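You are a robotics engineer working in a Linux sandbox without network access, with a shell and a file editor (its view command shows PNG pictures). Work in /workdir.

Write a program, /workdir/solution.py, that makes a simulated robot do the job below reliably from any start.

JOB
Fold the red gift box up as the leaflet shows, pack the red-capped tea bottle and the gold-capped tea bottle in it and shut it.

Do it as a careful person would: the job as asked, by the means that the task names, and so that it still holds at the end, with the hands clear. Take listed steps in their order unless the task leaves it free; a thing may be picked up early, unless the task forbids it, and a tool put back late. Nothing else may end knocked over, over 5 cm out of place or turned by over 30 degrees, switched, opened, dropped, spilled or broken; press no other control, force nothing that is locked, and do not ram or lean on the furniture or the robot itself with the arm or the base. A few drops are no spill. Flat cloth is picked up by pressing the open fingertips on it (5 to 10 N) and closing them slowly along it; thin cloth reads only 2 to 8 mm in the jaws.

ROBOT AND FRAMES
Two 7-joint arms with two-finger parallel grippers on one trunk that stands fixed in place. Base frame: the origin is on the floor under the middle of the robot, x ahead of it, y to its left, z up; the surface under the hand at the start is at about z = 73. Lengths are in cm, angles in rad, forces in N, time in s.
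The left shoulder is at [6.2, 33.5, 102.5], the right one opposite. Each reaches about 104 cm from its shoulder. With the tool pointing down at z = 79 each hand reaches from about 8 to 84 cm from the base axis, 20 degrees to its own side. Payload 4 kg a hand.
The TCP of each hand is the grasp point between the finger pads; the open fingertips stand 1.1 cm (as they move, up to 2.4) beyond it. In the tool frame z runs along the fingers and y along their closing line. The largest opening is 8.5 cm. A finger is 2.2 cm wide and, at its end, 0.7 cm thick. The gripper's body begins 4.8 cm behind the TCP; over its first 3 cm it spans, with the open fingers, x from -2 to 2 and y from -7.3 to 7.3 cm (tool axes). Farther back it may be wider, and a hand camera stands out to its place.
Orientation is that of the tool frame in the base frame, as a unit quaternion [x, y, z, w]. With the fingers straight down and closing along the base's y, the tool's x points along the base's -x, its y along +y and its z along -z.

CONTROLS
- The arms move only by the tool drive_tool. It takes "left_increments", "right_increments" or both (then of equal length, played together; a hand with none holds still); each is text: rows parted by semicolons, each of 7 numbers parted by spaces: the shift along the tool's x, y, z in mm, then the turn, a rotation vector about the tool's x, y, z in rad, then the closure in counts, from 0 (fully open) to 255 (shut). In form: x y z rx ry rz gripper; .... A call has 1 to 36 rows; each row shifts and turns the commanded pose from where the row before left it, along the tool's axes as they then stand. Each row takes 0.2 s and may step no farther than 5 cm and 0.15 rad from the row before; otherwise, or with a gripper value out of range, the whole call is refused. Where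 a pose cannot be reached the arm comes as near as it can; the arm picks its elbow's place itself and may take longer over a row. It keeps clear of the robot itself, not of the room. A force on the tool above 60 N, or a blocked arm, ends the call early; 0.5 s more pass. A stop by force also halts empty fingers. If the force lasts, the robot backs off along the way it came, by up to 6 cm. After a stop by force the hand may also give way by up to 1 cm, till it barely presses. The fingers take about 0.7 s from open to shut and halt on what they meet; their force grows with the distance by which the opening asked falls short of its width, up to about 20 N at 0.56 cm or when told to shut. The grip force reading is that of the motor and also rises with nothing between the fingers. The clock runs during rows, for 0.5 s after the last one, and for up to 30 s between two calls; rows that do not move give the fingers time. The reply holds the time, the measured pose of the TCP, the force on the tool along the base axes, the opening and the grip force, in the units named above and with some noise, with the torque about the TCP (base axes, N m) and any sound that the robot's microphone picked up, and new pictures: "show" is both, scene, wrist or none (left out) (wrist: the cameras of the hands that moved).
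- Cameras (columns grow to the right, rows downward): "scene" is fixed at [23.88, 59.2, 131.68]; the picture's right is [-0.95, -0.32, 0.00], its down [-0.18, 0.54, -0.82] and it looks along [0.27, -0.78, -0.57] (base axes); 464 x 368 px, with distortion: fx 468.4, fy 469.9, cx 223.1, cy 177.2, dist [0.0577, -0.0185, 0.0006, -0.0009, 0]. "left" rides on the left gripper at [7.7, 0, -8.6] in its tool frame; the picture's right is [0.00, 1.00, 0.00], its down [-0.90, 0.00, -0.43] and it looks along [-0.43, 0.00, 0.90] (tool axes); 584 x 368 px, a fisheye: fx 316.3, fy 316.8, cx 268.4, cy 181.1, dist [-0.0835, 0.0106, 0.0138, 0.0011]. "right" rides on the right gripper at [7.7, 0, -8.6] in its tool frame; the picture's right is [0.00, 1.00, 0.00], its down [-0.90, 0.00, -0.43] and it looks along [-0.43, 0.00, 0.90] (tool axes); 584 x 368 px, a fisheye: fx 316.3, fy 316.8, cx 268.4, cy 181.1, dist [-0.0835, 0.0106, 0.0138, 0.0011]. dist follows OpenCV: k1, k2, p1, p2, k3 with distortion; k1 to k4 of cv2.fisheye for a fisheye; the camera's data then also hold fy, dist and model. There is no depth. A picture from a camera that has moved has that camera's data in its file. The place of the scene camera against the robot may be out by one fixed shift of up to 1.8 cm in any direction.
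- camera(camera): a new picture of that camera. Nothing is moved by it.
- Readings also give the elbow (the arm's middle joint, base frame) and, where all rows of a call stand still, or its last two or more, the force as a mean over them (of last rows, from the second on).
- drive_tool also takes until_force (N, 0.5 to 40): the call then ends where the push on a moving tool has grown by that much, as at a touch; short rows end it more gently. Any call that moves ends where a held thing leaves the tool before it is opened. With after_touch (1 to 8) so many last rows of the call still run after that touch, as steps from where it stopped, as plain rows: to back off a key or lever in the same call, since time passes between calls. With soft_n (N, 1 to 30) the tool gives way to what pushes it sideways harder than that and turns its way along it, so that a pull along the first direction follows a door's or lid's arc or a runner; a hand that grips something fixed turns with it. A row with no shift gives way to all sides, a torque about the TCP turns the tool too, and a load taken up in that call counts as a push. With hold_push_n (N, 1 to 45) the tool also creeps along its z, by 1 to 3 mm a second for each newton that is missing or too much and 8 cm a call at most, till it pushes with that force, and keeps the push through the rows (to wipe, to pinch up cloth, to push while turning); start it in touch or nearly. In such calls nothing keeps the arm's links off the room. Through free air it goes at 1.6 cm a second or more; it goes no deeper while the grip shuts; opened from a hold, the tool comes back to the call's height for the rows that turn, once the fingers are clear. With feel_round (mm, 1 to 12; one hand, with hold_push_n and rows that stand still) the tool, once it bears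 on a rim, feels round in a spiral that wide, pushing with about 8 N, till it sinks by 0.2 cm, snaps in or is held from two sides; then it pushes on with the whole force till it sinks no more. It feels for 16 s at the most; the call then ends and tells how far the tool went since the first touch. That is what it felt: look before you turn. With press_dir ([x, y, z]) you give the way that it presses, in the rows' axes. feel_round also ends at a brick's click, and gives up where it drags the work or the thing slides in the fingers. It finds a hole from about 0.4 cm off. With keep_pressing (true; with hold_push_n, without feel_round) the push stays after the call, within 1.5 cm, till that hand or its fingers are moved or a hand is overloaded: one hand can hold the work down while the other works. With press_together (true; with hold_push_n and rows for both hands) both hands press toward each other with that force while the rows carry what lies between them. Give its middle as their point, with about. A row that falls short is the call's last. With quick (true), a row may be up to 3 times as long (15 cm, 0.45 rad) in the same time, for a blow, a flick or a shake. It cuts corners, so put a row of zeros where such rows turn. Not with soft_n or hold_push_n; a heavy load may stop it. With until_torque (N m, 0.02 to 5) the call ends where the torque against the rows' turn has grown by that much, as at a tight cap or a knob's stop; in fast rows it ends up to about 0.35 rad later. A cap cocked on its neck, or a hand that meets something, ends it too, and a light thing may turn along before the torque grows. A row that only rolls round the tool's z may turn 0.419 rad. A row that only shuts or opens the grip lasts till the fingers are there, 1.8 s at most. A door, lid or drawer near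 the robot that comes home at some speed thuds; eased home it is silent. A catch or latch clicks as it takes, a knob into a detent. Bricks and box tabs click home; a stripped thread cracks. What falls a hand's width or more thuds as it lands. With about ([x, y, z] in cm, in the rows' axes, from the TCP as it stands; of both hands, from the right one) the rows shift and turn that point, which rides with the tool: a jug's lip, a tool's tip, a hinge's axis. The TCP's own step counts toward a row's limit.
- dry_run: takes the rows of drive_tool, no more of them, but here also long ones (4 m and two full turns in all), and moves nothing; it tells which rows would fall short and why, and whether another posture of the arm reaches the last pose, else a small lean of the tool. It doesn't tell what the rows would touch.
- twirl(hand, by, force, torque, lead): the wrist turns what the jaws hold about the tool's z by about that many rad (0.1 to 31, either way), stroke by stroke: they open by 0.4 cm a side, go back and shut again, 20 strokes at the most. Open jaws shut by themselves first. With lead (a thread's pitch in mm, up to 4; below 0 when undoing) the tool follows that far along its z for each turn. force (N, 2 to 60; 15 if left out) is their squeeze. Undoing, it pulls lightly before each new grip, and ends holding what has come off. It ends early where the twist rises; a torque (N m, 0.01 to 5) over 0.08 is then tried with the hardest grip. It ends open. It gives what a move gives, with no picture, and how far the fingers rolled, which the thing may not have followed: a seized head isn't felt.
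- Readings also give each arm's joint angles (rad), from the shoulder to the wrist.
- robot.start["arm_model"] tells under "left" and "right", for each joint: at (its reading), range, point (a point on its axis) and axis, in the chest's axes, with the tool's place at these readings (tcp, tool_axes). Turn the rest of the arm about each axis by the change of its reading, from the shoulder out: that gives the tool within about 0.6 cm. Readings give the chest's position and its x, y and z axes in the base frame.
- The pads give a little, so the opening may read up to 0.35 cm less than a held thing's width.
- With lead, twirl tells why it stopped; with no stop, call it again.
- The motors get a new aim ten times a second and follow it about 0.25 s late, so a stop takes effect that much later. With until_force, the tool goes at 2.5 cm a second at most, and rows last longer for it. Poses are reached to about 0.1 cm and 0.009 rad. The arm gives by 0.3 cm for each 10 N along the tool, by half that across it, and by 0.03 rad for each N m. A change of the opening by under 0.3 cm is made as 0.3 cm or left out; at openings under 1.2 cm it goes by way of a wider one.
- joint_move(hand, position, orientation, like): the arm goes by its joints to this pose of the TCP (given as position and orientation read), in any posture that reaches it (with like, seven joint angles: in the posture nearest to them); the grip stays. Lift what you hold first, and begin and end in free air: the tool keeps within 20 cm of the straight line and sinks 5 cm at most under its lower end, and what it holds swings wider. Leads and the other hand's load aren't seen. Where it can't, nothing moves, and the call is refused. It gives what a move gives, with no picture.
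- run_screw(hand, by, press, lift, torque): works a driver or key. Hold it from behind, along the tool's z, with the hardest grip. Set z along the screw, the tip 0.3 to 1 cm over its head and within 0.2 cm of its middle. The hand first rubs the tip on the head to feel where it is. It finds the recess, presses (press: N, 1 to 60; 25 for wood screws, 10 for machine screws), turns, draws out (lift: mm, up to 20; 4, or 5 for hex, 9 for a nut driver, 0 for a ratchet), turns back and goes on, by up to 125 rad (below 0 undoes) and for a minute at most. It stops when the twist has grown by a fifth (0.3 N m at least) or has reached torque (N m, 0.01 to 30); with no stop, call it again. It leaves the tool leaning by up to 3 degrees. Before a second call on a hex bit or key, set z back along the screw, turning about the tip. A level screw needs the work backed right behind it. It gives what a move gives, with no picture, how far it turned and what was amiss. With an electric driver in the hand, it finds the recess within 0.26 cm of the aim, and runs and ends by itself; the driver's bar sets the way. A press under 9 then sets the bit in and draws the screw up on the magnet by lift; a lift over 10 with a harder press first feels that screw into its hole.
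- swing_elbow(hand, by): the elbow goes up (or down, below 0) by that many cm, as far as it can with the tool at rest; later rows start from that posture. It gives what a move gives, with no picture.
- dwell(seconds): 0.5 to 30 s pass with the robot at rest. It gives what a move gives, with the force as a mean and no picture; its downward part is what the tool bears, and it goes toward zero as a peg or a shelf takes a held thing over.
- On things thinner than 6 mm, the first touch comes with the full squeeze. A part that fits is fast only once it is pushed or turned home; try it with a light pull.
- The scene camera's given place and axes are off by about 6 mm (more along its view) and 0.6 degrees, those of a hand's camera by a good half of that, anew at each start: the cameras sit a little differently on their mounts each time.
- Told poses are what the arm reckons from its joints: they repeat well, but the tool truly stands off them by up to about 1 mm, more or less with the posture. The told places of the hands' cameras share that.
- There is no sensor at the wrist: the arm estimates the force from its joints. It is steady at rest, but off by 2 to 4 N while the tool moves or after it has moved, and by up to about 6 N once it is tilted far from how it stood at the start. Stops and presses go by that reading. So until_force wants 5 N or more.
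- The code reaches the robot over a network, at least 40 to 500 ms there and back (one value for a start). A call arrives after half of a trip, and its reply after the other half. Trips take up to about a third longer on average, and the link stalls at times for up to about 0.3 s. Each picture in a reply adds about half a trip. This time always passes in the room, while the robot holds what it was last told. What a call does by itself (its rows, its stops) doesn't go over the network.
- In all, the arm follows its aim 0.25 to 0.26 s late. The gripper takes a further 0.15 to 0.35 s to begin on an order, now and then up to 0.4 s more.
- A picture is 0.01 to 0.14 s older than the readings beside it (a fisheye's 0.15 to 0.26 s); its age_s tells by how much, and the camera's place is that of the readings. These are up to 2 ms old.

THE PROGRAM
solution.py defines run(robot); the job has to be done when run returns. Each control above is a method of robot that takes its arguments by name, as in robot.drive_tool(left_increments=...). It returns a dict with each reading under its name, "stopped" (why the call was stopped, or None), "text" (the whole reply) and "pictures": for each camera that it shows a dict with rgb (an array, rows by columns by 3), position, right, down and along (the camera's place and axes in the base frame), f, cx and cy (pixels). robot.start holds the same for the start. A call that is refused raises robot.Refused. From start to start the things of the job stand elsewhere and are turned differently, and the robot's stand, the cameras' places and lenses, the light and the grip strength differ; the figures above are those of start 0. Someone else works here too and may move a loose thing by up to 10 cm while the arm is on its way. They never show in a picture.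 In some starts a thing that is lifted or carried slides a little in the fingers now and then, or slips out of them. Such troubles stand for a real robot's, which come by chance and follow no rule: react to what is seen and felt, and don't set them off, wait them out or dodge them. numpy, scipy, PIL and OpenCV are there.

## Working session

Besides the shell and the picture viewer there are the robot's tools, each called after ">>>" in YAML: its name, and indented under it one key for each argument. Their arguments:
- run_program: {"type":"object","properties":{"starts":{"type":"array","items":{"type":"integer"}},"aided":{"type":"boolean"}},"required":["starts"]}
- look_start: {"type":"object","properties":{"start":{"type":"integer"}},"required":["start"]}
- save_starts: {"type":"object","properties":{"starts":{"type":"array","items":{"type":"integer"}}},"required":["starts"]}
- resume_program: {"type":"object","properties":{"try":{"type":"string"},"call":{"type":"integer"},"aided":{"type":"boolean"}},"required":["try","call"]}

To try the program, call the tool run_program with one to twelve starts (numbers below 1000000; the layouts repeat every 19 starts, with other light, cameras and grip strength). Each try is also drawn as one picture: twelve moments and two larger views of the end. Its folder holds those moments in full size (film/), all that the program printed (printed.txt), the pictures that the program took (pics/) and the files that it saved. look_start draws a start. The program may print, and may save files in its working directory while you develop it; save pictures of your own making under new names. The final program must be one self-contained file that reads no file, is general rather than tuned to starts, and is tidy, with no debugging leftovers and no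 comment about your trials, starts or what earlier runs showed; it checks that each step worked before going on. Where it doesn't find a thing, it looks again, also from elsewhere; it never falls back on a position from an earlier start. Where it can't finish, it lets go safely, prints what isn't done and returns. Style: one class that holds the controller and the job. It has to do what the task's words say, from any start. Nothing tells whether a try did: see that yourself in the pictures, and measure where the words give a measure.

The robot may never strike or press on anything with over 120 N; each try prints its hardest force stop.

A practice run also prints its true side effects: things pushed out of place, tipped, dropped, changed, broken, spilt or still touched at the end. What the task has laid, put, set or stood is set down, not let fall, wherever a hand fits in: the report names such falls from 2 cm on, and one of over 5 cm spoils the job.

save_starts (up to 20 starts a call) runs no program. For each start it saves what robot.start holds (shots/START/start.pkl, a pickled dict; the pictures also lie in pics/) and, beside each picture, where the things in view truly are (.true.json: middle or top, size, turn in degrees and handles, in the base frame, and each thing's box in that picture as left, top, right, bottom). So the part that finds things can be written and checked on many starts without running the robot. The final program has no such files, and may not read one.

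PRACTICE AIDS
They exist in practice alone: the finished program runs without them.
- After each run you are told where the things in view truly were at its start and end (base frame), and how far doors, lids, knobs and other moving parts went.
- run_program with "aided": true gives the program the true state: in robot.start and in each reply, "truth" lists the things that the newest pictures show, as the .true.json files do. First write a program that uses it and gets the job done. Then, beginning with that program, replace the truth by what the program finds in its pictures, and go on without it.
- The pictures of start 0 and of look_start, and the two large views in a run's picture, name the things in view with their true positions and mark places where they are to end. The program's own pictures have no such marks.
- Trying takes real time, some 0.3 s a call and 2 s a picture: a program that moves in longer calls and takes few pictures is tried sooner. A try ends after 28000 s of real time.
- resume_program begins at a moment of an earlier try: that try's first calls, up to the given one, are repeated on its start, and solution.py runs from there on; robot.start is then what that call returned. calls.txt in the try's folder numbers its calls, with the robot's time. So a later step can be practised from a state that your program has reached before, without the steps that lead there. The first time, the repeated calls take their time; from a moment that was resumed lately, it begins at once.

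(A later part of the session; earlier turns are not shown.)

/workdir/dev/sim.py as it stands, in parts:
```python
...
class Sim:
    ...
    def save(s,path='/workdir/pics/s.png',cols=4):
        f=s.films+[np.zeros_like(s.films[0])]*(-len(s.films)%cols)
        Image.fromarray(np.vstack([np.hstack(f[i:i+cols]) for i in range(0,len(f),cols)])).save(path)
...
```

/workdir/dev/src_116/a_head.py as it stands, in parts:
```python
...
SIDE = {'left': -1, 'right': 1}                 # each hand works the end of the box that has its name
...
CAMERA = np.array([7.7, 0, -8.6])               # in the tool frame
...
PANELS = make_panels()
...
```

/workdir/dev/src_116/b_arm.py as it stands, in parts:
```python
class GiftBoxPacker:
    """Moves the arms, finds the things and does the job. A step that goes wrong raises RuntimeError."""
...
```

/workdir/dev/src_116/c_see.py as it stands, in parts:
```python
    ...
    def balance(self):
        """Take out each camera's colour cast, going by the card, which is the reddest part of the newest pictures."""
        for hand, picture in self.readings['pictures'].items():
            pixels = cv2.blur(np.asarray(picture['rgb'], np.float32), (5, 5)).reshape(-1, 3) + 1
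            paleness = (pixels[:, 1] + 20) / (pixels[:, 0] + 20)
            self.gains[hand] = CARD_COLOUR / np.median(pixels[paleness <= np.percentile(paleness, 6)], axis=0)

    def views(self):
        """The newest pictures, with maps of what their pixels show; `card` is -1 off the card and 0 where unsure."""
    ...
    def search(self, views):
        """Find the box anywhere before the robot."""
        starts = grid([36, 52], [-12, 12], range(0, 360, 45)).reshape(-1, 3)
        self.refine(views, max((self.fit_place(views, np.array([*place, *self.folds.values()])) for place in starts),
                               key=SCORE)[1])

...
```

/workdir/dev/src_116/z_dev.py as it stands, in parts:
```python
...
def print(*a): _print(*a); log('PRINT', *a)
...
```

```bash
cd /workdir && cat src/e_bottle.py src/f_job.py; cat dev/mk.sh; ls dev
```

```text
    # ------------------------------------------------------------------ the bottles

    def bottle_hand(self, name):
        return 'left' if self.bottles[name][1] > 0 else 'right'

    def lying(self, name):
        return self.bottles[name][2] > 45

    def to_box(self, spot):
        return (spot[:2] - self.place[:2]) @ rot(Z, self.place[2])[:2, :2]

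    def in_box(self, spot):
        return np.all(np.abs(self.to_box(spot)) < [8, 5.5])

    def hemmed_in(self, name):
        """Whether standing card leaves the open hand no room round a bottle's middle."""
        points = self.model(self.state())
        return np.any((np.linalg.norm(points[:, :2] - self.bottles[name][:2], axis=1) < 9) & (points[:, 2] > TABLE + 3))

    def holds(self, hand, width=CAP_WIDTH):
        return abs(self.opening(hand) - width) < .5

    def grip(self, hand, width=CAP_WIDTH):
        self.move(hand, gripping(self.goal[hand]))
        if not self.holds(hand, width):
            self.move(hand, gripping(self.goal[hand], width + 2))
            raise RuntimeError('the bottle is not between the fingers')

    def reach_for(self, hand, key, width):
        """Feel the way down to a lying bottle, and grip it."""
        self.move(hand, key, step=.5, still=1, exact=False, until_force=8)
        if np.linalg.norm(self.pose(hand)[0] - key[0]) > 1:
            raise RuntimeError('the fingers do not get round the bottle')
        self.grip(hand, width)

    def hover(self, hand, name, key):
        """Look at a bottle from a key over it, and follow it till it is seen twice in the same place."""
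        for _ in range(4):
            before, lying = self.bottles[name], self.lying(name)
            self.move(hand, key(), still=1, show='wrist', exact=False)
            if not self.find_bottle(name, self.views(), before, 13, 1 if lying else 1.4) or self.lying(name) != lying:
                break
            if np.linalg.norm((self.bottles[name] - before)[:2]) < 1.5:
                return
        raise RuntimeError('the bottle is not as it was seen')

    def carry(self, name, spot, height=LOW):
        """Take a standing bottle by its cap to a spot and set it down by touch, as it may slide in the fingers."""
        hand = self.bottle_hand(name)
        distance = np.linalg.norm(self.bottles[name][:2] - SHOULDER[hand])
        turn = aim(-90, lean(np.clip(1.5 * (distance - 55), 0, 45), 1, 0))

        def over(spot, level, opening=0):
            floor = TABLE + BOARD * self.in_box(spot)
            return np.array([*spot[:2], floor + CAP_HEIGHT + .1 + level]) - .6 * turn[:, 2], turn, closure(opening)

        def bring(start, end):
            """Tells how high over the floor the hand came to rest."""
            self.move(hand, over(start, height), over(end, height), step=2.5, still=1, loaded=True)
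            for level, step in ((LOW, .5), (0, .2)):
                if not self.readings['stopped']:
                    self.move(hand, over(end, level), step=step, still=1, loaded=True, until_force=8)
            return (self.goal[hand][0] - over(end, 0)[0])[2]

        self.hover(hand, name, lambda: over(self.bottles[name], 12, OPEN))
        start = self.bottles[name]
        self.move(hand, over(start, 5, OPEN), over(start, 0, OPEN), still=1)
        self.grip(hand)
        if height > LOW:
            self.watch(OTHER[hand])
        try:
            gap = bring(start, spot)
            if gap > 3:
                raise RuntimeError('something is under the bottle')
        except RuntimeError:
            if self.holds(hand):
                bring(self.goal[hand][0] + .6 * turn[:, 2], start)
            raise
        if gap > height - .4:                                   # it has slid down, and its dragged foot trails behind
            self.move(hand, over(spot + 2.5 * unit(start[:2] - spot), gap), step=.5)
        self.move(hand, gripping(self.goal[hand], 6))
        self.move(hand, raised(self.goal[hand], 9))
        self.bottles[name] = np.array([*spot, 0, 0])

    def lay_down(self, name, v):
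        """Tip a bottle that stands in the box over by its cap, till it lies along the box at v."""
        spot = self.to_box(self.bottles[name])

        def at(angle, opening=0., back=0.):
            late = np.clip((angle - 45) / 45, 0, 1)
            cap = [np.interp(angle, [0, 50, 90], [spot[0], -6.2, BOTTLE_HEIGHT / 2 - CAP_HEIGHT]),
                   spot[1] + late * (v - spot[1]),
                   BOARD + np.interp(angle, [0, 10, 80, 90], [0, .4, .4, 0])
                   + CAP_HEIGHT * np.cos(np.radians(angle)) + BOTTLE_RADIUS * np.sin(np.radians(angle))]
            turn = rot(Y, -angle) @ rot(Z, -15 * np.sign(v) * late) @ np.column_stack([Z, Y, -X])
            return gripping(self.key(cap + turn[:, 2] * (1 - back), turn, CAP_WIDTH), opening)

        self.move('right', raised(at(0, 6, 8), 8), at(0, 6, 8))
        self.watch('left')
        self.move('right', at(0, 6), still=1)
        self.grip('right')
        self.move('right', *map(at, (*np.arange(7.5, 60, 7.5), *range(60, 91, 5))), step=1.2, turn=.1, still=1)
        self.move('right', at(90, 4.6), still=2)
        self.move('right', at(90, 4.6, 5), at(90, 4.6, 14), step=2)

    def roll_aside(self, name):
        """Push a bottle that lies amid the box up to the nearer long wall."""
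        way = np.copysign(1, self.to_box(self.bottles[name])[1])

        def at(v, height):
            return self.key([0, way * v, height], aim(90))

        self.move('right', at(-4.5, 22), at(-4.5, 9))
        self.move('right', at(-4.5, 2.4), step=.5, until_force=8)
        if self.readings['stopped']:
            raise RuntimeError('the fingers do not get down beside the bottle')
        self.move('right', at(-.7, 2.4), at(-1.5, 2.4), step=.5)
        self.move('right', at(-1.5, 14))

    def over_lying(self, name, level, opening=0, pitch=-12):
        """The key that far over a grip round a lying bottle's middle."""
        x, y, _, heading = self.bottles[name]
        return np.array([x, y, TABLE + BOTTLE_RADIUS + level]), aim(heading - 90) @ rot(Y, pitch), closure(opening)

    def pull_clear(self, name):
        """Draw a bottle that lies close to the box aside by its cap, with the hand leaning away from the box."""
        hand = self.bottle_hand(name)
        self.hover(hand, name, lambda: self.over_lying(name, 20, OPEN, pitch=4))
        x, y, _, heading = self.bottles[name]
        cap = [x, y, TABLE + BOTTLE_RADIUS] + (CAP_HEIGHT - BOTTLE_HEIGHT / 2) * rot(Z, heading)[:, 0]
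        nearest = self.to_base([*np.clip(self.to_box(cap), [-8, -5.5], [8, 18]), 0])
        turn = aim(wrap(2 * heading) / 2 - 90, lean(33, *(nearest - cap)[:2]))

        def at(back, opening=0, aside=0):
            return cap - (1 + back) * turn[:, 2] - aside * SIDE[hand] * Y, turn, closure(opening)

        self.move(hand, raised(at(9, 5.6), 10), at(9, 5.6), exact=False)
        self.reach_for(hand, at(0, 5.6), CAP_WIDTH)
        self.move(hand, at(.4), at(.4, aside=12), step=1, exact=False, loaded=True)
        self.move(hand, gripping(self.goal[hand], 6), still=2)
        self.move(hand, raised(self.goal[hand], 12), step=2, exact=False)

    def stand_up(self, name):
        """Take a lying bottle round its middle, turn it upright in the air and set it down by touch at the side."""
        hand, spot = self.bottle_hand(name), self.parking_spot(name)

        def upright(level):
            return np.array([*spot, TABLE + BOTTLE_HEIGHT / 2 + level]), aim(-90, lean(78, 1, 0)), closure(0)

        self.hover(hand, name, lambda: self.over_lying(name, 16, OPEN, pitch=0))
        self.reach_for(hand, self.over_lying(name, 0, OPEN), 2 * BOTTLE_RADIUS)
        self.move(hand, self.over_lying(name, 10), upright(6), upright(2.5),
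                  step=2.5, still=1, exact=False, loaded=True)
        self.move(hand, upright(-2), step=.3, exact=False, loaded=True, until_force=8)
        self.move(hand, gripping(self.goal[hand], OPEN))
        self.move(hand, raised(self.goal[hand], 14))

    # ------------------------------------------------------------------ the job

    def attempt(self, what, step, look, done, tries=7):
        """Do a step and look, till it is seen to have worked."""
        self.alarms = 0
        for _ in range(tries):
            if done():
                return
            try:
                step()
            except RuntimeError as trouble:
                print(f'While trying to {what}: {trouble}.')
                self.withdraw()
            look()
        if not done():
            raise RuntimeError(f'could not {what}')

    def fold(self, what, step, angles, slack=16, along=()):
        """Attempt a step that has to bring hinges to these angles, less the slack; others move along with them."""
        def look():
            self.look({**angles, **dict(along)})
            if self.workplace and self.offset(self.workplace) > 5:
                self.shift(self.workplace, 'right')

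        self.attempt(what, step, look, lambda: all(self.folds[name] > angle - slack for name, angle in angles.items()))

    def offset(self, place):
        """How far the box is from a place; two degrees count as a centimetre."""
        x, y, yaw = self.place - place
        return max(np.hypot(x, y), abs(wrap(yaw)) / 2)

    def shift(self, place, hand=None):
        self.attempt('slide the box into place', lambda: self.slide_box(hand or self.front_hand(), np.array(place)),
                     self.look, lambda: self.offset(place) < 2)

    def park(self, name):
        spot = self.parking_spot(name)
        self.attempt(f'put the {name}-capped bottle aside',
                     lambda: self.stand_up(name) if self.lying(name) else self.carry(name, spot),
                     lambda: self.seek_bottle(name),
                     lambda: np.linalg.norm(self.bottles[name][:2] - spot) < 3 and not self.lying(name))

    def clear_table(self):
        for name in list(self.bottles):
            self.park(name)
        self.look()

    def form_box(self):
        self.attempt('draw the blank onto the table', self.drag_blank, self.look, lambda: self.clearance() > 0)
        self.fold('fold the front wall up', self.fold_front_wall, {'front wall': 74})
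        self.shift((min(38, self.far - 40), 6, -90))
        self.fold('crease the back wall', self.crease_back_wall, {'back wall': 42}, 10, {'bottom': 0})
        self.folds['bottom'] = 0
        self.fold('fold the back wall up', self.fold_back_wall, {'back wall': 69})
        self.workplace = min(50, self.far - 20), 0, -90
        self.shift(self.workplace, 'right')
        for hand in ('right', 'left'):
            self.fold(f'fold the {hand} ears in', lambda: self.fold_ears(hand),
                      {hand + ' back ear': 88, hand + ' front ear': 88})
        for hand, lock in (('right', self.lock_right_end), ('left', self.lock_left_end)):
            self.fold(f'raise the {hand} inner wall', lambda: self.raise_inner_wall(hand), {hand + ' inner wall': 59})
            self.fold(f'raise the {hand} outer wall', lambda: self.raise_outer_wall(hand),
                      {hand + ' outer wall': 42, hand + ' inner wall': 94})
            square = dict.fromkeys([f'{hand} {name}' for name in LOCKED] + ['front wall', 'back wall'], 90)
            self.fold(f'lock the {hand} end', lock, {hand + ' outer wall': 90}, 10, square)
            self.folds.update(square)
        for hand in SIDE:
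            self.fold(f'fold the {hand} wing in', lambda: self.fold_wing(hand), {hand + ' wing': 87})
        self.fold('fold the tuck in', self.fold_tuck, {'tuck': 85}, along={'lid': -62})
        self.workplace = None                                   # the bottles will leave no room to pinch a wall

    def pack(self, name, spot, v):
        """Bring a bottle beside the box, lift it in with a fresh grip, stand it at a spot and lay it down at v."""
        def step():
            bottle = self.bottles[name]
            inside, beside = self.to_base([[*spot, 0], [15 * SIDE[self.bottle_hand(name)], spot[1] - 1, 0]])[:, :2]
            if self.lying(name) and self.hemmed_in(name):
                self.pull_clear(name)
            elif self.lying(name):
                self.stand_up(name)
            elif np.linalg.norm(bottle[:2] - inside) < 1.2:
                self.lay_down(name, v)
            elif self.in_box(bottle):
                self.carry(name, inside)
            elif np.linalg.norm(bottle[:2] - beside) < 4:
                self.carry(name, inside, HIGH)
            else:
                self.carry(name, beside)

        self.attempt(f'pack the {name}-capped bottle', step, lambda: self.look_with_bottle(name),
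                     lambda: self.lying(name) and self.in_box(self.bottles[name]), tries=12)

    def pack_bottles(self):
        self.pack('red', (5, .5), 3)
        self.attempt('make room for the second bottle', lambda: self.roll_aside('red'),
                     lambda: self.look_with_bottle('red'), lambda: abs(self.to_box(self.bottles['red'])[1]) > 1.7)
        free = -np.sign(self.to_box(self.bottles['red'])[1])
        self.pack('gold', (5, 3.2 * free), 2.7 * free)

    def shut_box(self):
        self.fold('bring the lid over', self.bring_lid_over, {'lid': 8}, along={'tuck': self.folds['tuck']})
        self.fold('shut the lid', self.shut_lid, {'lid': 91}, 7, {'tuck': 88})

    def run(self):
        stages = {'find the things': self.survey, 'make room': self.clear_table, 'fold the box up': self.form_box,
                  'pack the bottles': self.pack_bottles, 'shut the box': self.shut_box}
        for what, stage in list(stages.items()):
            try:
                stage()
            except RuntimeError as trouble:
                self.withdraw()
                print(f'Stopped: {trouble}. Not done: {", ".join(stages)}.')
                return
            del stages[what]
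        print('The box is folded up, packed with both bottles and shut.')


def run(robot):
    GiftBoxPacker(robot).run()
#!/bin/bash
cd /workdir; cat src/[a-f]_*.py "$@" > solution.py; python3 -m py_compile solution.py && wc -l solution.py
bal.py
c_see_old.py
cam.py
cast.py
clear.py
crease.py
data.py
drop.sh
e1.py
final_v1.py
final_v2.py
final_v3.py
hov.py
inbox.py
job.py
job_v1.py
kin.py
last.sh
latch.py
lay.py
lib0.py
lk.py
lk2.py
mk.sh
mont.py
outl.py
post.py
prise.py
r.py
r_drop.py
r_pull.py
sim.py
smoke.py
src_090
src_104
src_116
src_early_flaps
st_back.pkl
sub.py
sum.py
surv.py
t1.py
t2.py
t3.py
vt.py
z_dev_truth.py
```

```bash
cd /workdir && cat dev/data.py dev/lk2.py dev/hov.py dev/bal.py; cat src/z_dev.py src/r.py; cat dev/sub.py
```

```text
import pickle,glob,os,re,numpy as np,sys
sys.path.insert(0,'/workdir/dev')
from cam import load
def records(d):
    R=pickle.load(open(d+'/records.pkl','rb'))
    nums=sorted({int(os.path.basename(p)[:3]) if os.path.basename(p)[3]=='_' else int(os.path.basename(p).split('_')[0]) for p in glob.glob(d+'/pics/*.png')}-{0})
    ns=sorted({r['n'] for r in R})
    assert len(ns)==len(nums),(d,len(ns),len(nums))
    m=dict(zip(ns,nums))
    for r in R:
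        r['files']={h:'%s/pics/%03d_%s.png'%(d,m[r['n']],h) for h in r['hands']}
        assert all(os.path.exists(f) for f in r['files'].values())
    return R
def views(r): return {h:load(f) for h,f in r['files'].items()}
if __name__=='__main__':
    for d in sorted(glob.glob('/workdir/runs/05[58]*')):
        try: print(d,len(records(d)))
        except Exception as e: print(d,'ERR',repr(e)[:100])
# scores of the bottles in the two-camera looks of the packing stage
from hov import *
def work(d):
    j=GiftBoxPacker.__new__(GiftBoxPacker); j.mounts={h:np.zeros(6) for h in SIDE}; j.folds={n:90. for n in PANELS}|{'bottom':0,'lid':-62}; j.bottles={}; j.place=np.array([50.5,0,-90]); j.gains={}
    j.readings={'pictures':{h:load(sorted(glob.glob(d+'/pics/*_%s.png'%h))[1]) for h in SIDE}}; j.balance()
    hv=sorted(int(r[4].split('/')[-1][:3]) for r in R if r[4].startswith(d[14:]+'/'))[-4:]
    pairs=[int(f.split('/')[-1][:3]) for f in sorted(glob.glob(d+'/pics/*left.png')) if os.path.exists(f.replace('left','right'))]
    pairs=[p for p in pairs if p>hv[0]][:6]; out=[]
    for k,p in enumerate(pairs):
        j.readings={'pictures':{}}
        for h in SIDE:
            c=load(d+'/pics/%03d_%s.png'%(p,h)); T=np.array([c['right'],c['down'],c['along']]).T@np.array([[0,1,0],[-.9025,0,-.4308],[-.4308,0,.9025]])
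            j.readings['pictures'][h]=c; j.readings|={h+'_position':c['position']-T@CAMERA,h+'_orientation':Rotation.from_matrix(T).as_quat(),h+'_opening':0}
        v=j.views(); n='red' if k<3 else 'gold'
        a,b=j.fit_bottle(n,v,j.place,20,False),j.fit_bottle(n,v,j.place,20,True); j.bottles[n]=max(a,b,key=SCORE)[1]
        if k==2: return [max(j.fit_bottle('gold',[w],j.place,20,l)[0] for l in (False,True)) for w in v]
    return out
R=pickle.load(open('/tmp/hov.pkl','rb'))
from multiprocessing import Pool
D=[d for d in sorted(glob.glob('/workdir/runs/10[45]_*')+glob.glob('/workdir/runs/091_*')) if sum(r[4].startswith(d[14:]+'/') for r in R) in (5,6)]
A=np.array(Pool(2).map(work,D)); np.set_printoptions(precision=2,suppress=True); print(A.shape)
print(np.sort(A.ravel())[-6:])
import os; os.environ['OMP_NUM_THREADS']='1'; os.environ['OPENBLAS_NUM_THREADS']='1'
import glob,cv2,json,numpy as np,sys,pickle
cv2.setNumThreads(1)
exec(''.join(open(f).read() for f in sorted(glob.glob('/workdir/src/[a-f]_*.py'))))
def load(f):
    p=json.load(open(f[:-3]+'json')); p['rgb']=cv2.imread(f)[...,::-1]; return p
def work(d):
    j=GiftBoxPacker.__new__(GiftBoxPacker); j.mounts={h:np.zeros(6) for h in SIDE}; j.folds={n:90. for n in PANELS}|{'bottom':0,'lid':-62}; j.bottles={}; j.place=np.array([50.5,0,-90]); j.gains={}
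    j.readings={'pictures':{h:load(sorted(glob.glob(d+'/pics/*_%s.png'%h))[1]) for h in SIDE}}; j.balance()
    out=[]
    for f in sorted(glob.glob(d+'/pics/*t.png')):
        h=f.split('_')[-1][:-4]
        if os.path.exists(f.replace(h,OTHER[h])): continue
        c=load(f); T=np.array([c['right'],c['down'],c['along']]).T@np.array([[0,1,0],[-.9025,0,-.4308],[-.4308,0,.9025]])
        pos=c['position']-T@CAMERA; cap=pos+.6*T[:,2]
        if abs(cap[2]-(73+14.3+12.1))>.45: continue
        j.readings={'pictures':{h:c},h+'_position':pos,h+'_orientation':Rotation.from_matrix(T).as_quat(),h+'_opening':8.5}
        v=j.views()
        r={n:j.fit_bottle(n,v,cap,13,False) for n in('red','gold')}; n=max(r,key=lambda n:r[n][0])
        out.append((round(r[n][0],2),round(j.fit_bottle(n,v,cap,13,True)[0],2),n,round(np.linalg.norm(r[n][1][:2]-cap[:2]),1),f[14:]))
    return out
if __name__=='__main__':
    from multiprocessing import Pool
    R=sum(Pool(8).map(work,sorted(glob.glob('/workdir/runs/10[45]_*')+glob.glob('/workdir/runs/091_*'))),[])
    R=[(float(a),float(b),n,float(e),f) for a,b,n,e,f in R]
    print(len(R),np.percentile([r[0] for r in R],[0,2,10,50,90])); [print(r) for r in sorted(R)[:6]]; print(); [print(r) for r in sorted(R,key=lambda r:-r[1]/max(r[0],.01))[:6]]
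    pickle.dump(R,open('/tmp/hov.pkl','wb'))
import glob,cv2,numpy as np,sys
np.set_printoptions(precision=2,suppress=True,linewidth=160)
def col(f):
    p=cv2.blur(cv2.imread(f)[...,::-1].astype(np.float32),(5,5)).reshape(-1,3)
    r=(p[:,1]+20)/(p[:,0]+20)
    c=np.median(p[r<np.percentile(r,6)],axis=0)
    return np.array([c[0],*np.log(c[1:]/c[0]),(r<np.percentile(r,3)+.12).mean()])
A=[]
for d in sorted(glob.glob('runs/0[789]*')):
    for h in ('left','right'):
        fs=sorted(glob.glob(d+'/pics/*_%s.png'%h))
        if len(fs)>2 and fs[1].split('/')[-1][:3]<'015' and fs[0].split('/')[-1][:3]=='000': A.append(col(fs[1]))
A=np.array(A); print(len(A)); print(np.percentile(A,[0,2,10,50,90,98,100],axis=0))
for d,h in (('091_start1003','right'),('091_start1003','left'),('091_start1001','right'),('091_start1010','right'),('091_start1008','left')):
    B=np.array([col(f) for f in sorted(glob.glob('runs/%s/pics/*_%s.png'%(d,h)))]); B=B[B[:,3]>.07][:26]
    print(d,h); print(B[:,0].round().astype(int)); print(B[:,1]); print(B[:,2])


import sys, pickle, traceback
np.set_printoptions(precision=2, suppress=True, linewidth=200)
SHORT = {'red gift box ': '', 'lid wing': 'wing', ' flap': ''}
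ABBR = {'left ': 'L', 'right ': 'R', 'front ': 'f', 'back ': 'b', 'outer wall': 'out', 'inner wall': 'in', 'wall top': 'top'}
def log(*a):
    with open('log.txt', 'a') as f: _print(*a, file=f)
def abbr(n):
    for a, b in ABBR.items(): n = n.replace(a, b)
    return n
class Tap:
    """logs each call"""
    def __init__(s, robot): s.r = robot; s.start = robot.start; s.Refused = robot.Refused; s.n = 0; s.job = None; s.seen = {}; s.true = {}; s.take(robot.start)
    def take(s, r):
        for t in r.get('truth') or []:
            n = t['name']
            for a, b in SHORT.items(): n = n.replace(a, b)
            s.true[n] = t
    def changes(s):
        out = []
        for n, t in s.true.items():
            if 'now' in t and n in PANELS:
                if abs(t['now'] - s.seen.get(n, 0)) > 1.4: out.append('%s=%.0f' % (abbr(n), t['now'])); s.seen[n] = t['now']
            elif n == 'red gift box' or n.endswith('tea bottle'):
                x = np.array([*t['centre'], t['yaw'] / 5 if 'box' in n else 0, t['tilt'] / 5])
                if np.abs(x - s.seen.get(n, 0)).max() > .15:
                    out.append('%s@%.1f,%.1f,%s%s' % ('' if 'box' in n else n[:3], *t['centre'][:2], '%.0f' % t['yaw'] if 'box' in n else '%.1f' % t['centre'][2], ' t%.0f' % t['tilt'] if t['tilt'] > .5 else '')); s.seen[n] = x
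        return ' '.join(sorted(out))
    def call(s, name, **kw):
        where = [f for f in traceback.extract_stack()[:-2] if f.name not in ('play', 'drive', 'move', '<lambda>', 'astride', 'wait', 'note', 'grip')][-1]
        try: r = getattr(s.r, name)(**kw)
        except s.r.Refused as e: log('   ! refused', name, e); raise
        s.n += 1; s.take(r); s.clock = r.get('clock', getattr(s, 'clock', 0)); j = s.job; B = rot(Z, j.place[2]); parts = []
        for h in SIDE:
            if h + '_increments' in kw or kw.get('hand') == h:
                R = Rotation.from_quat(r[h + '_orientation']).as_matrix(); o = r[h + '_opening']
                tip = B.T @ (np.array(r[h + '_position']) + R[:, 2] * overhang(o) - j.to_base([0, 0, 0])); q = np.array(r[h + '_joint angles'])
                lim = np.array([3.05, 2.2, 3.05, 2.53, 3.05, 2.04, 3.05]) - np.abs(q)
                parts.append('%s(%.1f %.1f %.1f) F(%.0f %.0f %.0f)%s%s%s' % (h[0].upper(), *tip, *B.T @ r[h + '_contact_force'], ' o%.2f' % o if .1 < o < 8.3 else '', ' J%d=%.2f' % (lim.argmin() + 1, q[lim.argmin()]) if lim.min() < .2 else '', ' elb%.0f' % r[h + '_elbow'][2] if r[h + '_elbow'][2] < 100 else ''))
        log('[%d %.0fs] %s:%d' % (s.n, r.get('clock', s.clock), where.name, where.lineno), *parts, '|', s.changes())
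        for l in r['text'].split('\n'):
            if l.strip() and not l.startswith(('left_', 'right_', 'clock', 'chest', 'left joints allow', 'right joints allow', 'stops so far', 'hardest press')): log('   !', l[:250])
        return r
    def drive_tool(s, **kw): return s.call('drive_tool', **kw)
    def joint_move(s, **kw): return s.call('joint_move', **kw)
    def dwell(s, **kw): return s.call('dwell', **kw)
    def camera(s, **kw): return s.call('camera', **kw)
    def swing_elbow(s, **kw): return s.call('swing_elbow', **kw)
class Dev(GiftBoxPacker):
    def __init__(s, robot):
        super().__init__(Tap(robot)); s.robot.job = s; s.records = []
    def record(s, kind, **kw):
        s.records.append(dict(kind=kind, n=s.robot.n, hands=list(s.readings['pictures']), true=dict(s.robot.true), place=s.place.copy(), folds=dict(s.folds), mounts=dict(s.mounts), bottles=dict(s.bottles),
                              readings={k: v for k, v in s.readings.items() if k.endswith(('_position', '_orientation', '_opening'))}, **kw))
        with open('records.pkl', 'wb') as f: pickle.dump(s.records, f)
    def truth(s):
        T = s.robot.true
        if 'red gift box' not in T: return s.place, s.folds
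        b = T['red gift box']
        return np.array([*b['centre'][:2], b['yaw']], float), {n: T[n]['now'] if n in T and 'now' in T[n] else s.folds[n] for n in PANELS}
    def views(s):
        s.record('views'); return super().views()
    def locate(s, views, expected):
        s.record('look', expected=dict(expected)); super().locate(views, expected); p, f = s.truth(); e = s.place - p
        log('    V box %.1f,%.1f,%.1f err %.2f %.2f %.1f agree %.2f' % (*s.place, e[0], e[1], wrap(e[2]), s.agreement(views)), *['%s=%.0f(%.0f)' % (abbr(n), s.folds[n], f[n]) for n in PANELS if n in expected and len(expected) < 4 or abs(f[n] - s.folds[n]) > 10 or 'outer' in n and n in expected])
    def check_unmoved(s, views):
        score, state = s.fit_place(views, s.state())
        log('    V hover shift %.2f gain %.3f' % (np.linalg.norm(s.model(state) - s.model(s.state()), axis=1).mean(), score / max(s.match(views, s.state()), 1)))
        super().check_unmoved(views)
    def map_table(s, views):
        super().map_table(views); log('    V table', s.near, s.far, s.mounts)
    def fit_bottle(s, name, views, centre, reach, lying):
        r = super().fit_bottle(name, views, centre, reach, lying); t = s.robot.true.get(name + '-capped tea bottle')
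        log('    V bottle', name, '%.2f' % r[0], r[1], t and 'err %.2f' % np.linalg.norm(r[1][:2] - t['centre'][:2])); return r
_print = print
def print(*a): _print(*a); log('PRINT', *a)
def run(robot):
    job = Dev(robot)
    try: job.run()
    except Exception as e: log(traceback.format_exc()); _print('CRASH', repr(e)[:150])
    log('END', job.robot.changes())
def resume(robot, run=None, n=0):
    s = Dev(robot); s.robot.n = n
    for c in ('scene', 'left', 'right'): s.robot.camera(camera=c)
    s.attempt = lambda what, step, look, done, tries=2: GiftBoxPacker.attempt(s, what, step, look, done, min(tries, 2))
    s.place, s.folds = s.truth(); s.far = 80; s.near = 30; s.room = np.full(CELLS.shape[:2], 10.)
    if run:
        R = [r for r in pickle.load(open('/workdir/runs/%s/records.pkl' % run, 'rb'))]
        r = next(r for r in R if r['n'] > n); s.mounts, s.bottles, s.place, s.folds = r['mounts'], r['bottles'], r['place'], r['folds']
    for h in SIDE:
        if s.goal[h][2] > 238 and s.opening(h) < .5: s.goal[h] = (*s.goal[h][:2], 255)
    return s
def guarded(f):
    def run(robot):
        try: f(robot)
        except Exception as e: log(traceback.format_exc()[-300:]); _print('CRASH', repr(e)[:150])
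    return run
def watchful(s):
    """one key a call, each with the truth"""
    mv = s.move
    def move(hand, *keys, **o):
        if 'show' in o: return mv(hand, *keys, **o)
        still = o.pop('still', 0)
        for i, k in enumerate(keys): mv(hand, k, show='scene', still=still if i == len(keys) - 1 else 0, **o)
    s.move = move
def sub(f,a,b):
    f='/workdir/src/'+f; s=open(f).read(); assert s.count(a)==1,(f,a[:60],s.count(a)); open(f,'w').write(s.replace(a,b))
```

```bash
cd /workdir && python3 - <<'E'
from PIL import Image
d='runs/117_start1067/pics/'
M=Image.new('RGB',(584*2,368*3))
for i,n in enumerate(('231','250','361')):
    for j,h in enumerate(('left','right')):
        M.paste(Image.open(d+f'{n}_{h}.png').convert('RGB'),(584*j,368*i))
M.save('/tmp/a.png')
E
head -c 1500 runs/117_start1067/calls.txt; cat runs/117_start1067/pics/250_left.json
```

```text
1 1.3 s drive_tool
2 8.0 s joint_move
3 16.1 s joint_move
4 17.3 s drive_tool
5 18.3 s joint_move
6 19.3 s joint_move
7 20.4 s drive_tool
8 21.9 s drive_tool
9 22.9 s joint_move
10 23.9 s joint_move
11 25.1 s drive_tool
12 28.3 s drive_tool
13 29.3 s joint_move
14 30.3 s joint_move
15 31.5 s drive_tool
16 36.0 s drive_tool
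17 43.5 s joint_move
18 46.6 s joint_move
19 47.7 s drive_tool
20 52.2 s drive_tool
21 56.8 s joint_move
22 61.7 s joint_move
23 62.8 s drive_tool
24 74.8 s drive_tool
25 75.7 s joint_move
26 76.7 s joint_move
27 77.9 s drive_tool
28 93.0 s drive_tool
29 95.1 s drive_tool
30 97.6 s drive_tool
31 100.2 s drive_tool
32 101.3 s drive_tool
33 103.9 s drive_tool
34 105.3 s drive_tool
35 106.7 s drive_tool
36 109.0 s drive_tool
37 110.0 s joint_move
38 111.0 s joint_move
39 112.2 s drive_tool
40 114.8 s drive_tool
41 117.3 s drive_tool
42 119.3 s drive_tool
43 120.2 s joint_move
44 121.2 s joint_move
45 122.4 s drive_tool
46 128.4 s drive_tool
47 130.7 s joint_move
48 132.3 s joint_move
49 133.5 s drive_tool
50 139.1 s drive_tool
51 141.6 s drive_tool
52 143.8 s drive_tool
53 147.0 s joint_move
54 148.7 s joint_move
55 149.9 s drive_tool
56 155.7 s drive_tool
57 157.4 s joint_move
58 159.2 s joint_move
59 160.5 s drive_tool
60 165.9 s drive_tool
61 168.0 s drive_tool
62 170.5 s drive_tool
63 172.3 s drive_tool
64 173.4 s drive_tool
65 176.0 s drive_tool
66 177.4 s drive_tool
67 178.8 s drive_tool
68 181.3 s drive_tool
69 184.4 s joint_move
70 186.2 s joint_move
7{"position": [48.18, 23.73, 115.92], "right": [-0.0473, -0.8617, 0.5053], "down": [-0.9986, 0.0529, -0.0032], "along": [-0.0239, -0.5047, -0.863], "f": 316.3, "cx": 268.4, "cy": 181.1, "fy": 316.8, "dist": [-0.0835, 0.0106, 0.0138, 0.0011], "model": "fisheye", "age_s": 0.166}
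```

View /tmp/a.png

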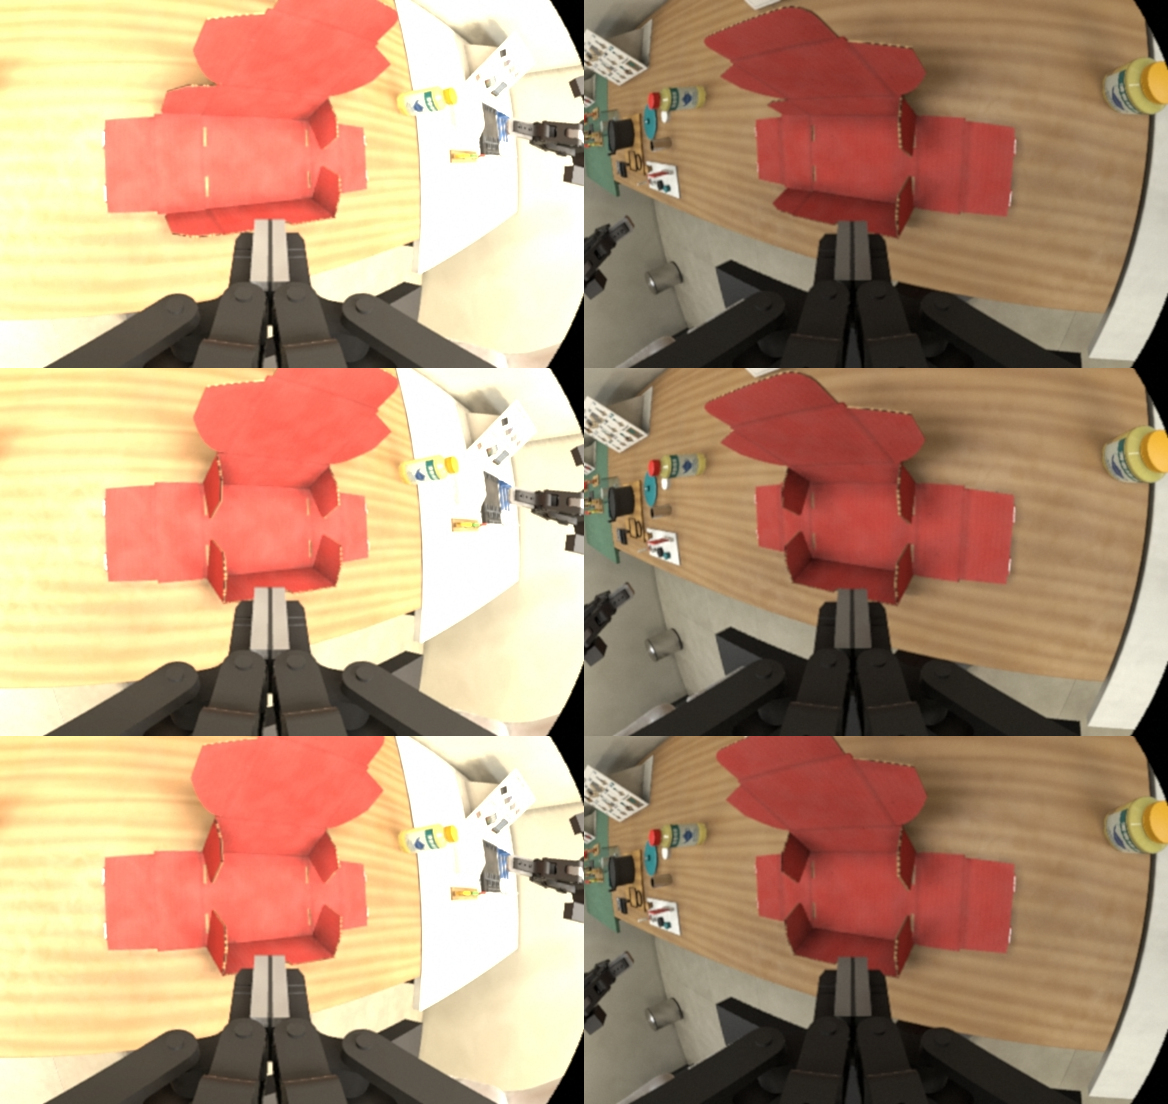

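```bash
cd /workdir && cat > dev/rp.py <<'E'
import os; os.environ['OMP_NUM_THREADS']='1'; os.environ['OPENBLAS_NUM_THREADS']='1'
import glob,cv2,json,numpy as np,sys,pickle
cv2.setNumThreads(1)
np.set_printoptions(precision=2,suppress=True,linewidth=180)
SRC=os.environ.get('SRC','/workdir/src')
exec(''.join(open(f).read() for f in sorted(glob.glob(SRC+'/[a-f]_*.py'))))
def load(f):
    p=json.load(open(f[:-3]+'json')); p['rgb']=cv2.imread(f)[...,::-1].copy(); return p
def new():
    j=GiftBoxPacker.__new__(GiftBoxPacker); j.mounts={h:np.zeros(6) for h in SIDE}; j.folds=dict.fromkeys(PANELS,0.); j.bottles={}; j.place=np.array([48.,0,-90]); j.gains=dict.fromkeys(SIDE,1); j.cards={}; j.alarms=0
    return j
def put(j,d,n,opening=0,fx=None):
    j.readings={'pictures':{}}
    for h in SIDE:
        f=d+'/pics/%03d_%s.png'%(n,h)
        if not os.path.exists(f): continue
        c=load(f); T=np.array([c['right'],c['down'],c['along']]).T@np.array([[0,1,0],[-.9025,0,-.4308],[-.4308,0,.9025]])
        if fx: c['rgb']=fx(h,c['rgb'])
        j.readings['pictures'][h]=c; j.readings|={h+'_position':c['position']-T@CAMERA,h+'_orientation':Rotation.from_matrix(T).as_quat(),h+'_opening':opening}
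def pairs(d):
    return [int(f.split('/')[-1][:3]) for f in sorted(glob.glob(d+'/pics/*left.png')) if os.path.exists(f.replace('left','right'))][1:]
E
cat > /tmp/t.py <<'E'
import sys; sys.path.insert(0,'/workdir/dev')
from rp import *
d='/workdir/runs/117_start1067'
j=new(); put(j,d,9); j.balance(); print(j.gains)
for f in sorted(glob.glob(d+'/pics/*left.png')):
    im=load(f)['rgb']; p=cv2.blur(im.astype(np.float32),(5,5)).reshape(-1,3); r=(p[:,1]+20)/(p[:,0]+20)
    print(f[-12:-9],np.median(p[r<np.percentile(r,6)],axis=0).round(),(im>=250).mean(axis=(0,1)),end=' | ')
rows=[]
for n,o in ((9,0),(52,8.5),(250,0)):
    put(j,d,n,o); v=j.views()[0]
    rows.append(np.hstack([v.lens['rgb'],np.dstack([(v.card+1)*127,v.colours['tea']*255,v.colours['table']*120]).astype(np.uint8)]))
cv2.imwrite('/tmp/a.png',np.vstack(rows)[...,::-1])
E
python3 /tmp/t.py
```

```text
{'left': array([0.69, 0.48, 0.49], dtype=float32), 'right': array([0.98, 0.95, 0.93], dtype=float32)}
000 [255. 128. 108.] [0.82 0.34 0.05] | 009 [255. 142. 120.] [0.79 0.43 0.11] | 014 [255. 137. 116.] [0.78 0.36 0.09] | 019 [255. 133. 112.] [0.73 0.3  0.08] | 025 [255. 139. 117.] [0.69 0.34 0.14] | 031 [255. 134. 113.] [0.77 0.34 0.04] | 036 [255. 129. 109.] [0.76 0.22 0.04] | 051 [255. 124. 105.] [0.75 0.12 0.04] | 052 [255. 145. 123.] [0.78 0.53 0.07] | 059 [255. 140. 118.] [0.78 0.45 0.05] | 064 [255. 140. 118.] [0.75 0.37 0.09] | 065 [255. 138. 117.] [0.77 0.4  0.04] | 072 [255. 132. 111.] [0.77 0.29 0.04] | 077 [255. 134. 113.] [0.73 0.31 0.08] | 078 [255. 132. 112.] [0.75 0.25 0.02] | 092 [255. 141. 119.] [0.78 0.49 0.05] | 097 [255. 143. 121.] [0.76 0.42 0.1 ] | 101 [255. 137. 115.] [0.74 0.34 0.08] | 102 [255. 146. 124.] [0.6  0.42 0.03] | 129 [255. 133. 112.] [0.73 0.33 0.08] | 131 [255. 120. 101.] [0.54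 0.18 0.01] | 157 [255. 135. 114.] [0.73 0.36 0.08] | 158 [255. 116.  98.] [0.68 0.21 0.05] | 168 [255. 141. 119.] [0.69 0.41 0.09] | 170 [207.  75.  61.] [0.52 0.17 0.06] | 187 [255. 127. 108.] [0.68 0.33 0.08] | 189 [203. 114.  83.] [0.72 0.29 0.04] | 201 [254. 103.  85.] [0.71 0.46 0.13] | 212 [254. 104.  87.] [0.77 0.39 0.1 ] | 213 [239.  92.  76.] [0.51 0.09 0.01] | 231 [254. 112.  93.] [0.78 0.44 0.12] | 232 [252.  97.  82.] [0.65 0.24 0.08] | 250 [254. 106.  89.] [0.75 0.34 0.09] | 251 [234.  93.  78.] [0.63 0.24 0.07] | 269 [254. 114.  95.] [0.77 0.44 0.11] | 270 [233.  91.  77.] [0.63 0.22 0.07] | 288 [254. 109.  92.] [0.75 0.32 0.08] | 289 [233.  91.  77.] [0.63 0.22 0.07] | 306 [254. 109.  91.] [0.74 0.31 0.08] | 307 [244. 101.  85.] [0.66 0.35 0.12] | 325 [254. 110.  93.] [0.75 0.33 0.08] | 326 [233.  90.  76.] [0.63 0.2  0.06] | 343 [254. 113.  95.] [0.76 0.39 0.1 ] | 344 [236.  94.  79.] [0.64 0.25 0.08] | 361 [253. 107.  90.] [0.73 0.26 0.08] | 
```

View /tmp/a.png

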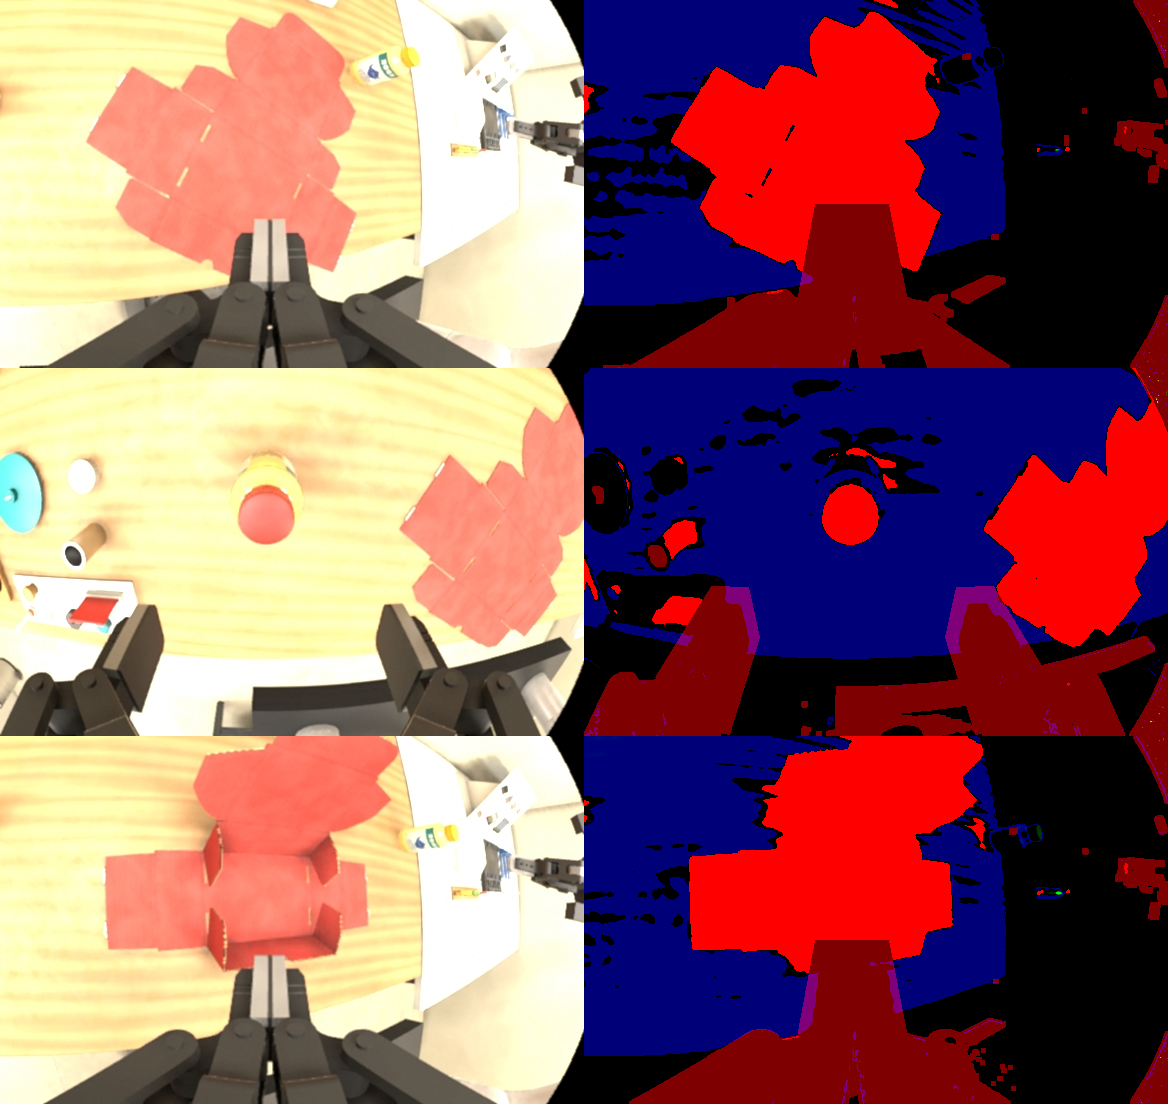

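```bash
cd /workdir && cat > dev/expo.py <<'E'
from rp import *
seen={}
for d in sorted(glob.glob('/workdir/shots/*'))+sorted(glob.glob('/workdir/runs/*_start*')):
    n=int(re.search(r'(\d+)$',d)[1]) if re.search(r'(\d+)$',d) else None
    for h in SIDE:
        f=d+'/pics/000_%s.png'%h
        if (n,h) in seen or not os.path.exists(f): continue
        im=cv2.imread(f)[...,::-1][:230,60:480]
        seen[n,h]=(*(im>=250).mean(axis=(0,1)),*np.median(im.reshape(-1,3),axis=0),f)
A=np.array([v[:6] for v in seen.values()]); print(len(A)); print(np.percentile(A,[0,1,5,25,50,75,90,95,98,100],axis=0))
S=sorted(seen.items(),key=lambda kv:-kv[1][0])
for k,v in S[:16]: print(k,np.array(v[:6]))
D=sorted(seen.items(),key=lambda kv:kv[1][3])
for k,v in D[:8]: print(k,np.array(v[:6]))
ims=[cv2.resize(cv2.imread(v[6]),None,fx=.5,fy=.5,interpolation=cv2.INTER_AREA) for k,v in S[:12]+D[:8]]
cv2.imwrite('/tmp/a.png',np.vstack([np.hstack(ims[i:i+4]) for i in range(0,20,4)]))
E
cd dev && python3 expo.py; nproc
```

```text
362
[[  0.     0.     0.   122.    57.    44.  ]
 [  0.     0.     0.   127.61  67.    52.  ]
 [  0.     0.     0.   138.    74.1   57.  ]
 [  0.     0.     0.   156.   100.25  68.25]
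 [  0.     0.     0.   169.   115.5   79.  ]
 [  0.     0.     0.   182.   132.    91.  ]
 [  0.01   0.     0.   202.   170.8  150.6 ]
 [  0.03   0.01   0.   215.95 206.   183.95]
 [  0.1    0.09   0.01 236.78 224.9  204.12]
 [  0.98   0.7    0.53 255.   254.   251.  ]]
(1067, 'left') [  0.98   0.34   0.   255.   226.   152.  ]
(1018, 'right') [  0.7    0.7    0.36 254.   254.   245.  ]
(1020, 'right') [  0.7    0.68   0.42 254.   254.   246.  ]
(5044, 'right') [  0.67   0.66   0.53 254.   254.   251.  ]
(9, 'right') [  0.64   0.61   0.32 254.   254.   235.  ]
(5082, 'right') [  0.42   0.17   0.   245.   232.   207.  ]
(2, 'left') [  0.15   0.14   0.07 191.   156.   109.  ]
(15, 'right') [  0.1    0.01   0.   198.   137.    90.  ]
(104, 'right') [  0.09   0.     0.   236.   219.   184.  ]
(21, 'left') [  0.08   0.06   0.   185.   146.    98.  ]
(1001, 'left') [  0.08   0.02   0.   175.   134.    94.  ]
(1005, 'right') [  0.07   0.06   0.   205.   146.    99.  ]
(5021, 'right') [  0.07   0.1    0.03 197.   152.   108.  ]
(5063, 'right') [  0.06   0.     0.   226.   207.   183.  ]
(1045, 'right') [  0.05   0.04   0.   185.   145.   100.  ]
(6, 'right') [  0.05   0.02   0.   198.   149.   106.  ]
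(5056, 'right') [  0.   0.   0. 122.  86.  57.]
(5062, 'right') [  0.   0.   0. 125.  82.  52.]
(1062, 'right') [  0.   0.   0. 126.  74.  57.]
(5003, 'right') [  0.   0.   0. 127.  96.  64.]
(5089, 'right') [  0.   0.   0. 128.  83.  54.]
(1003, 'right') [  0.   0.   0. 128.  87.  89.]
(5022, 'left') [  0.   0.   0. 129.  91.  62.]
(5071, 'right') [  0.   0.   0. 129.  96.  67.]
2
```

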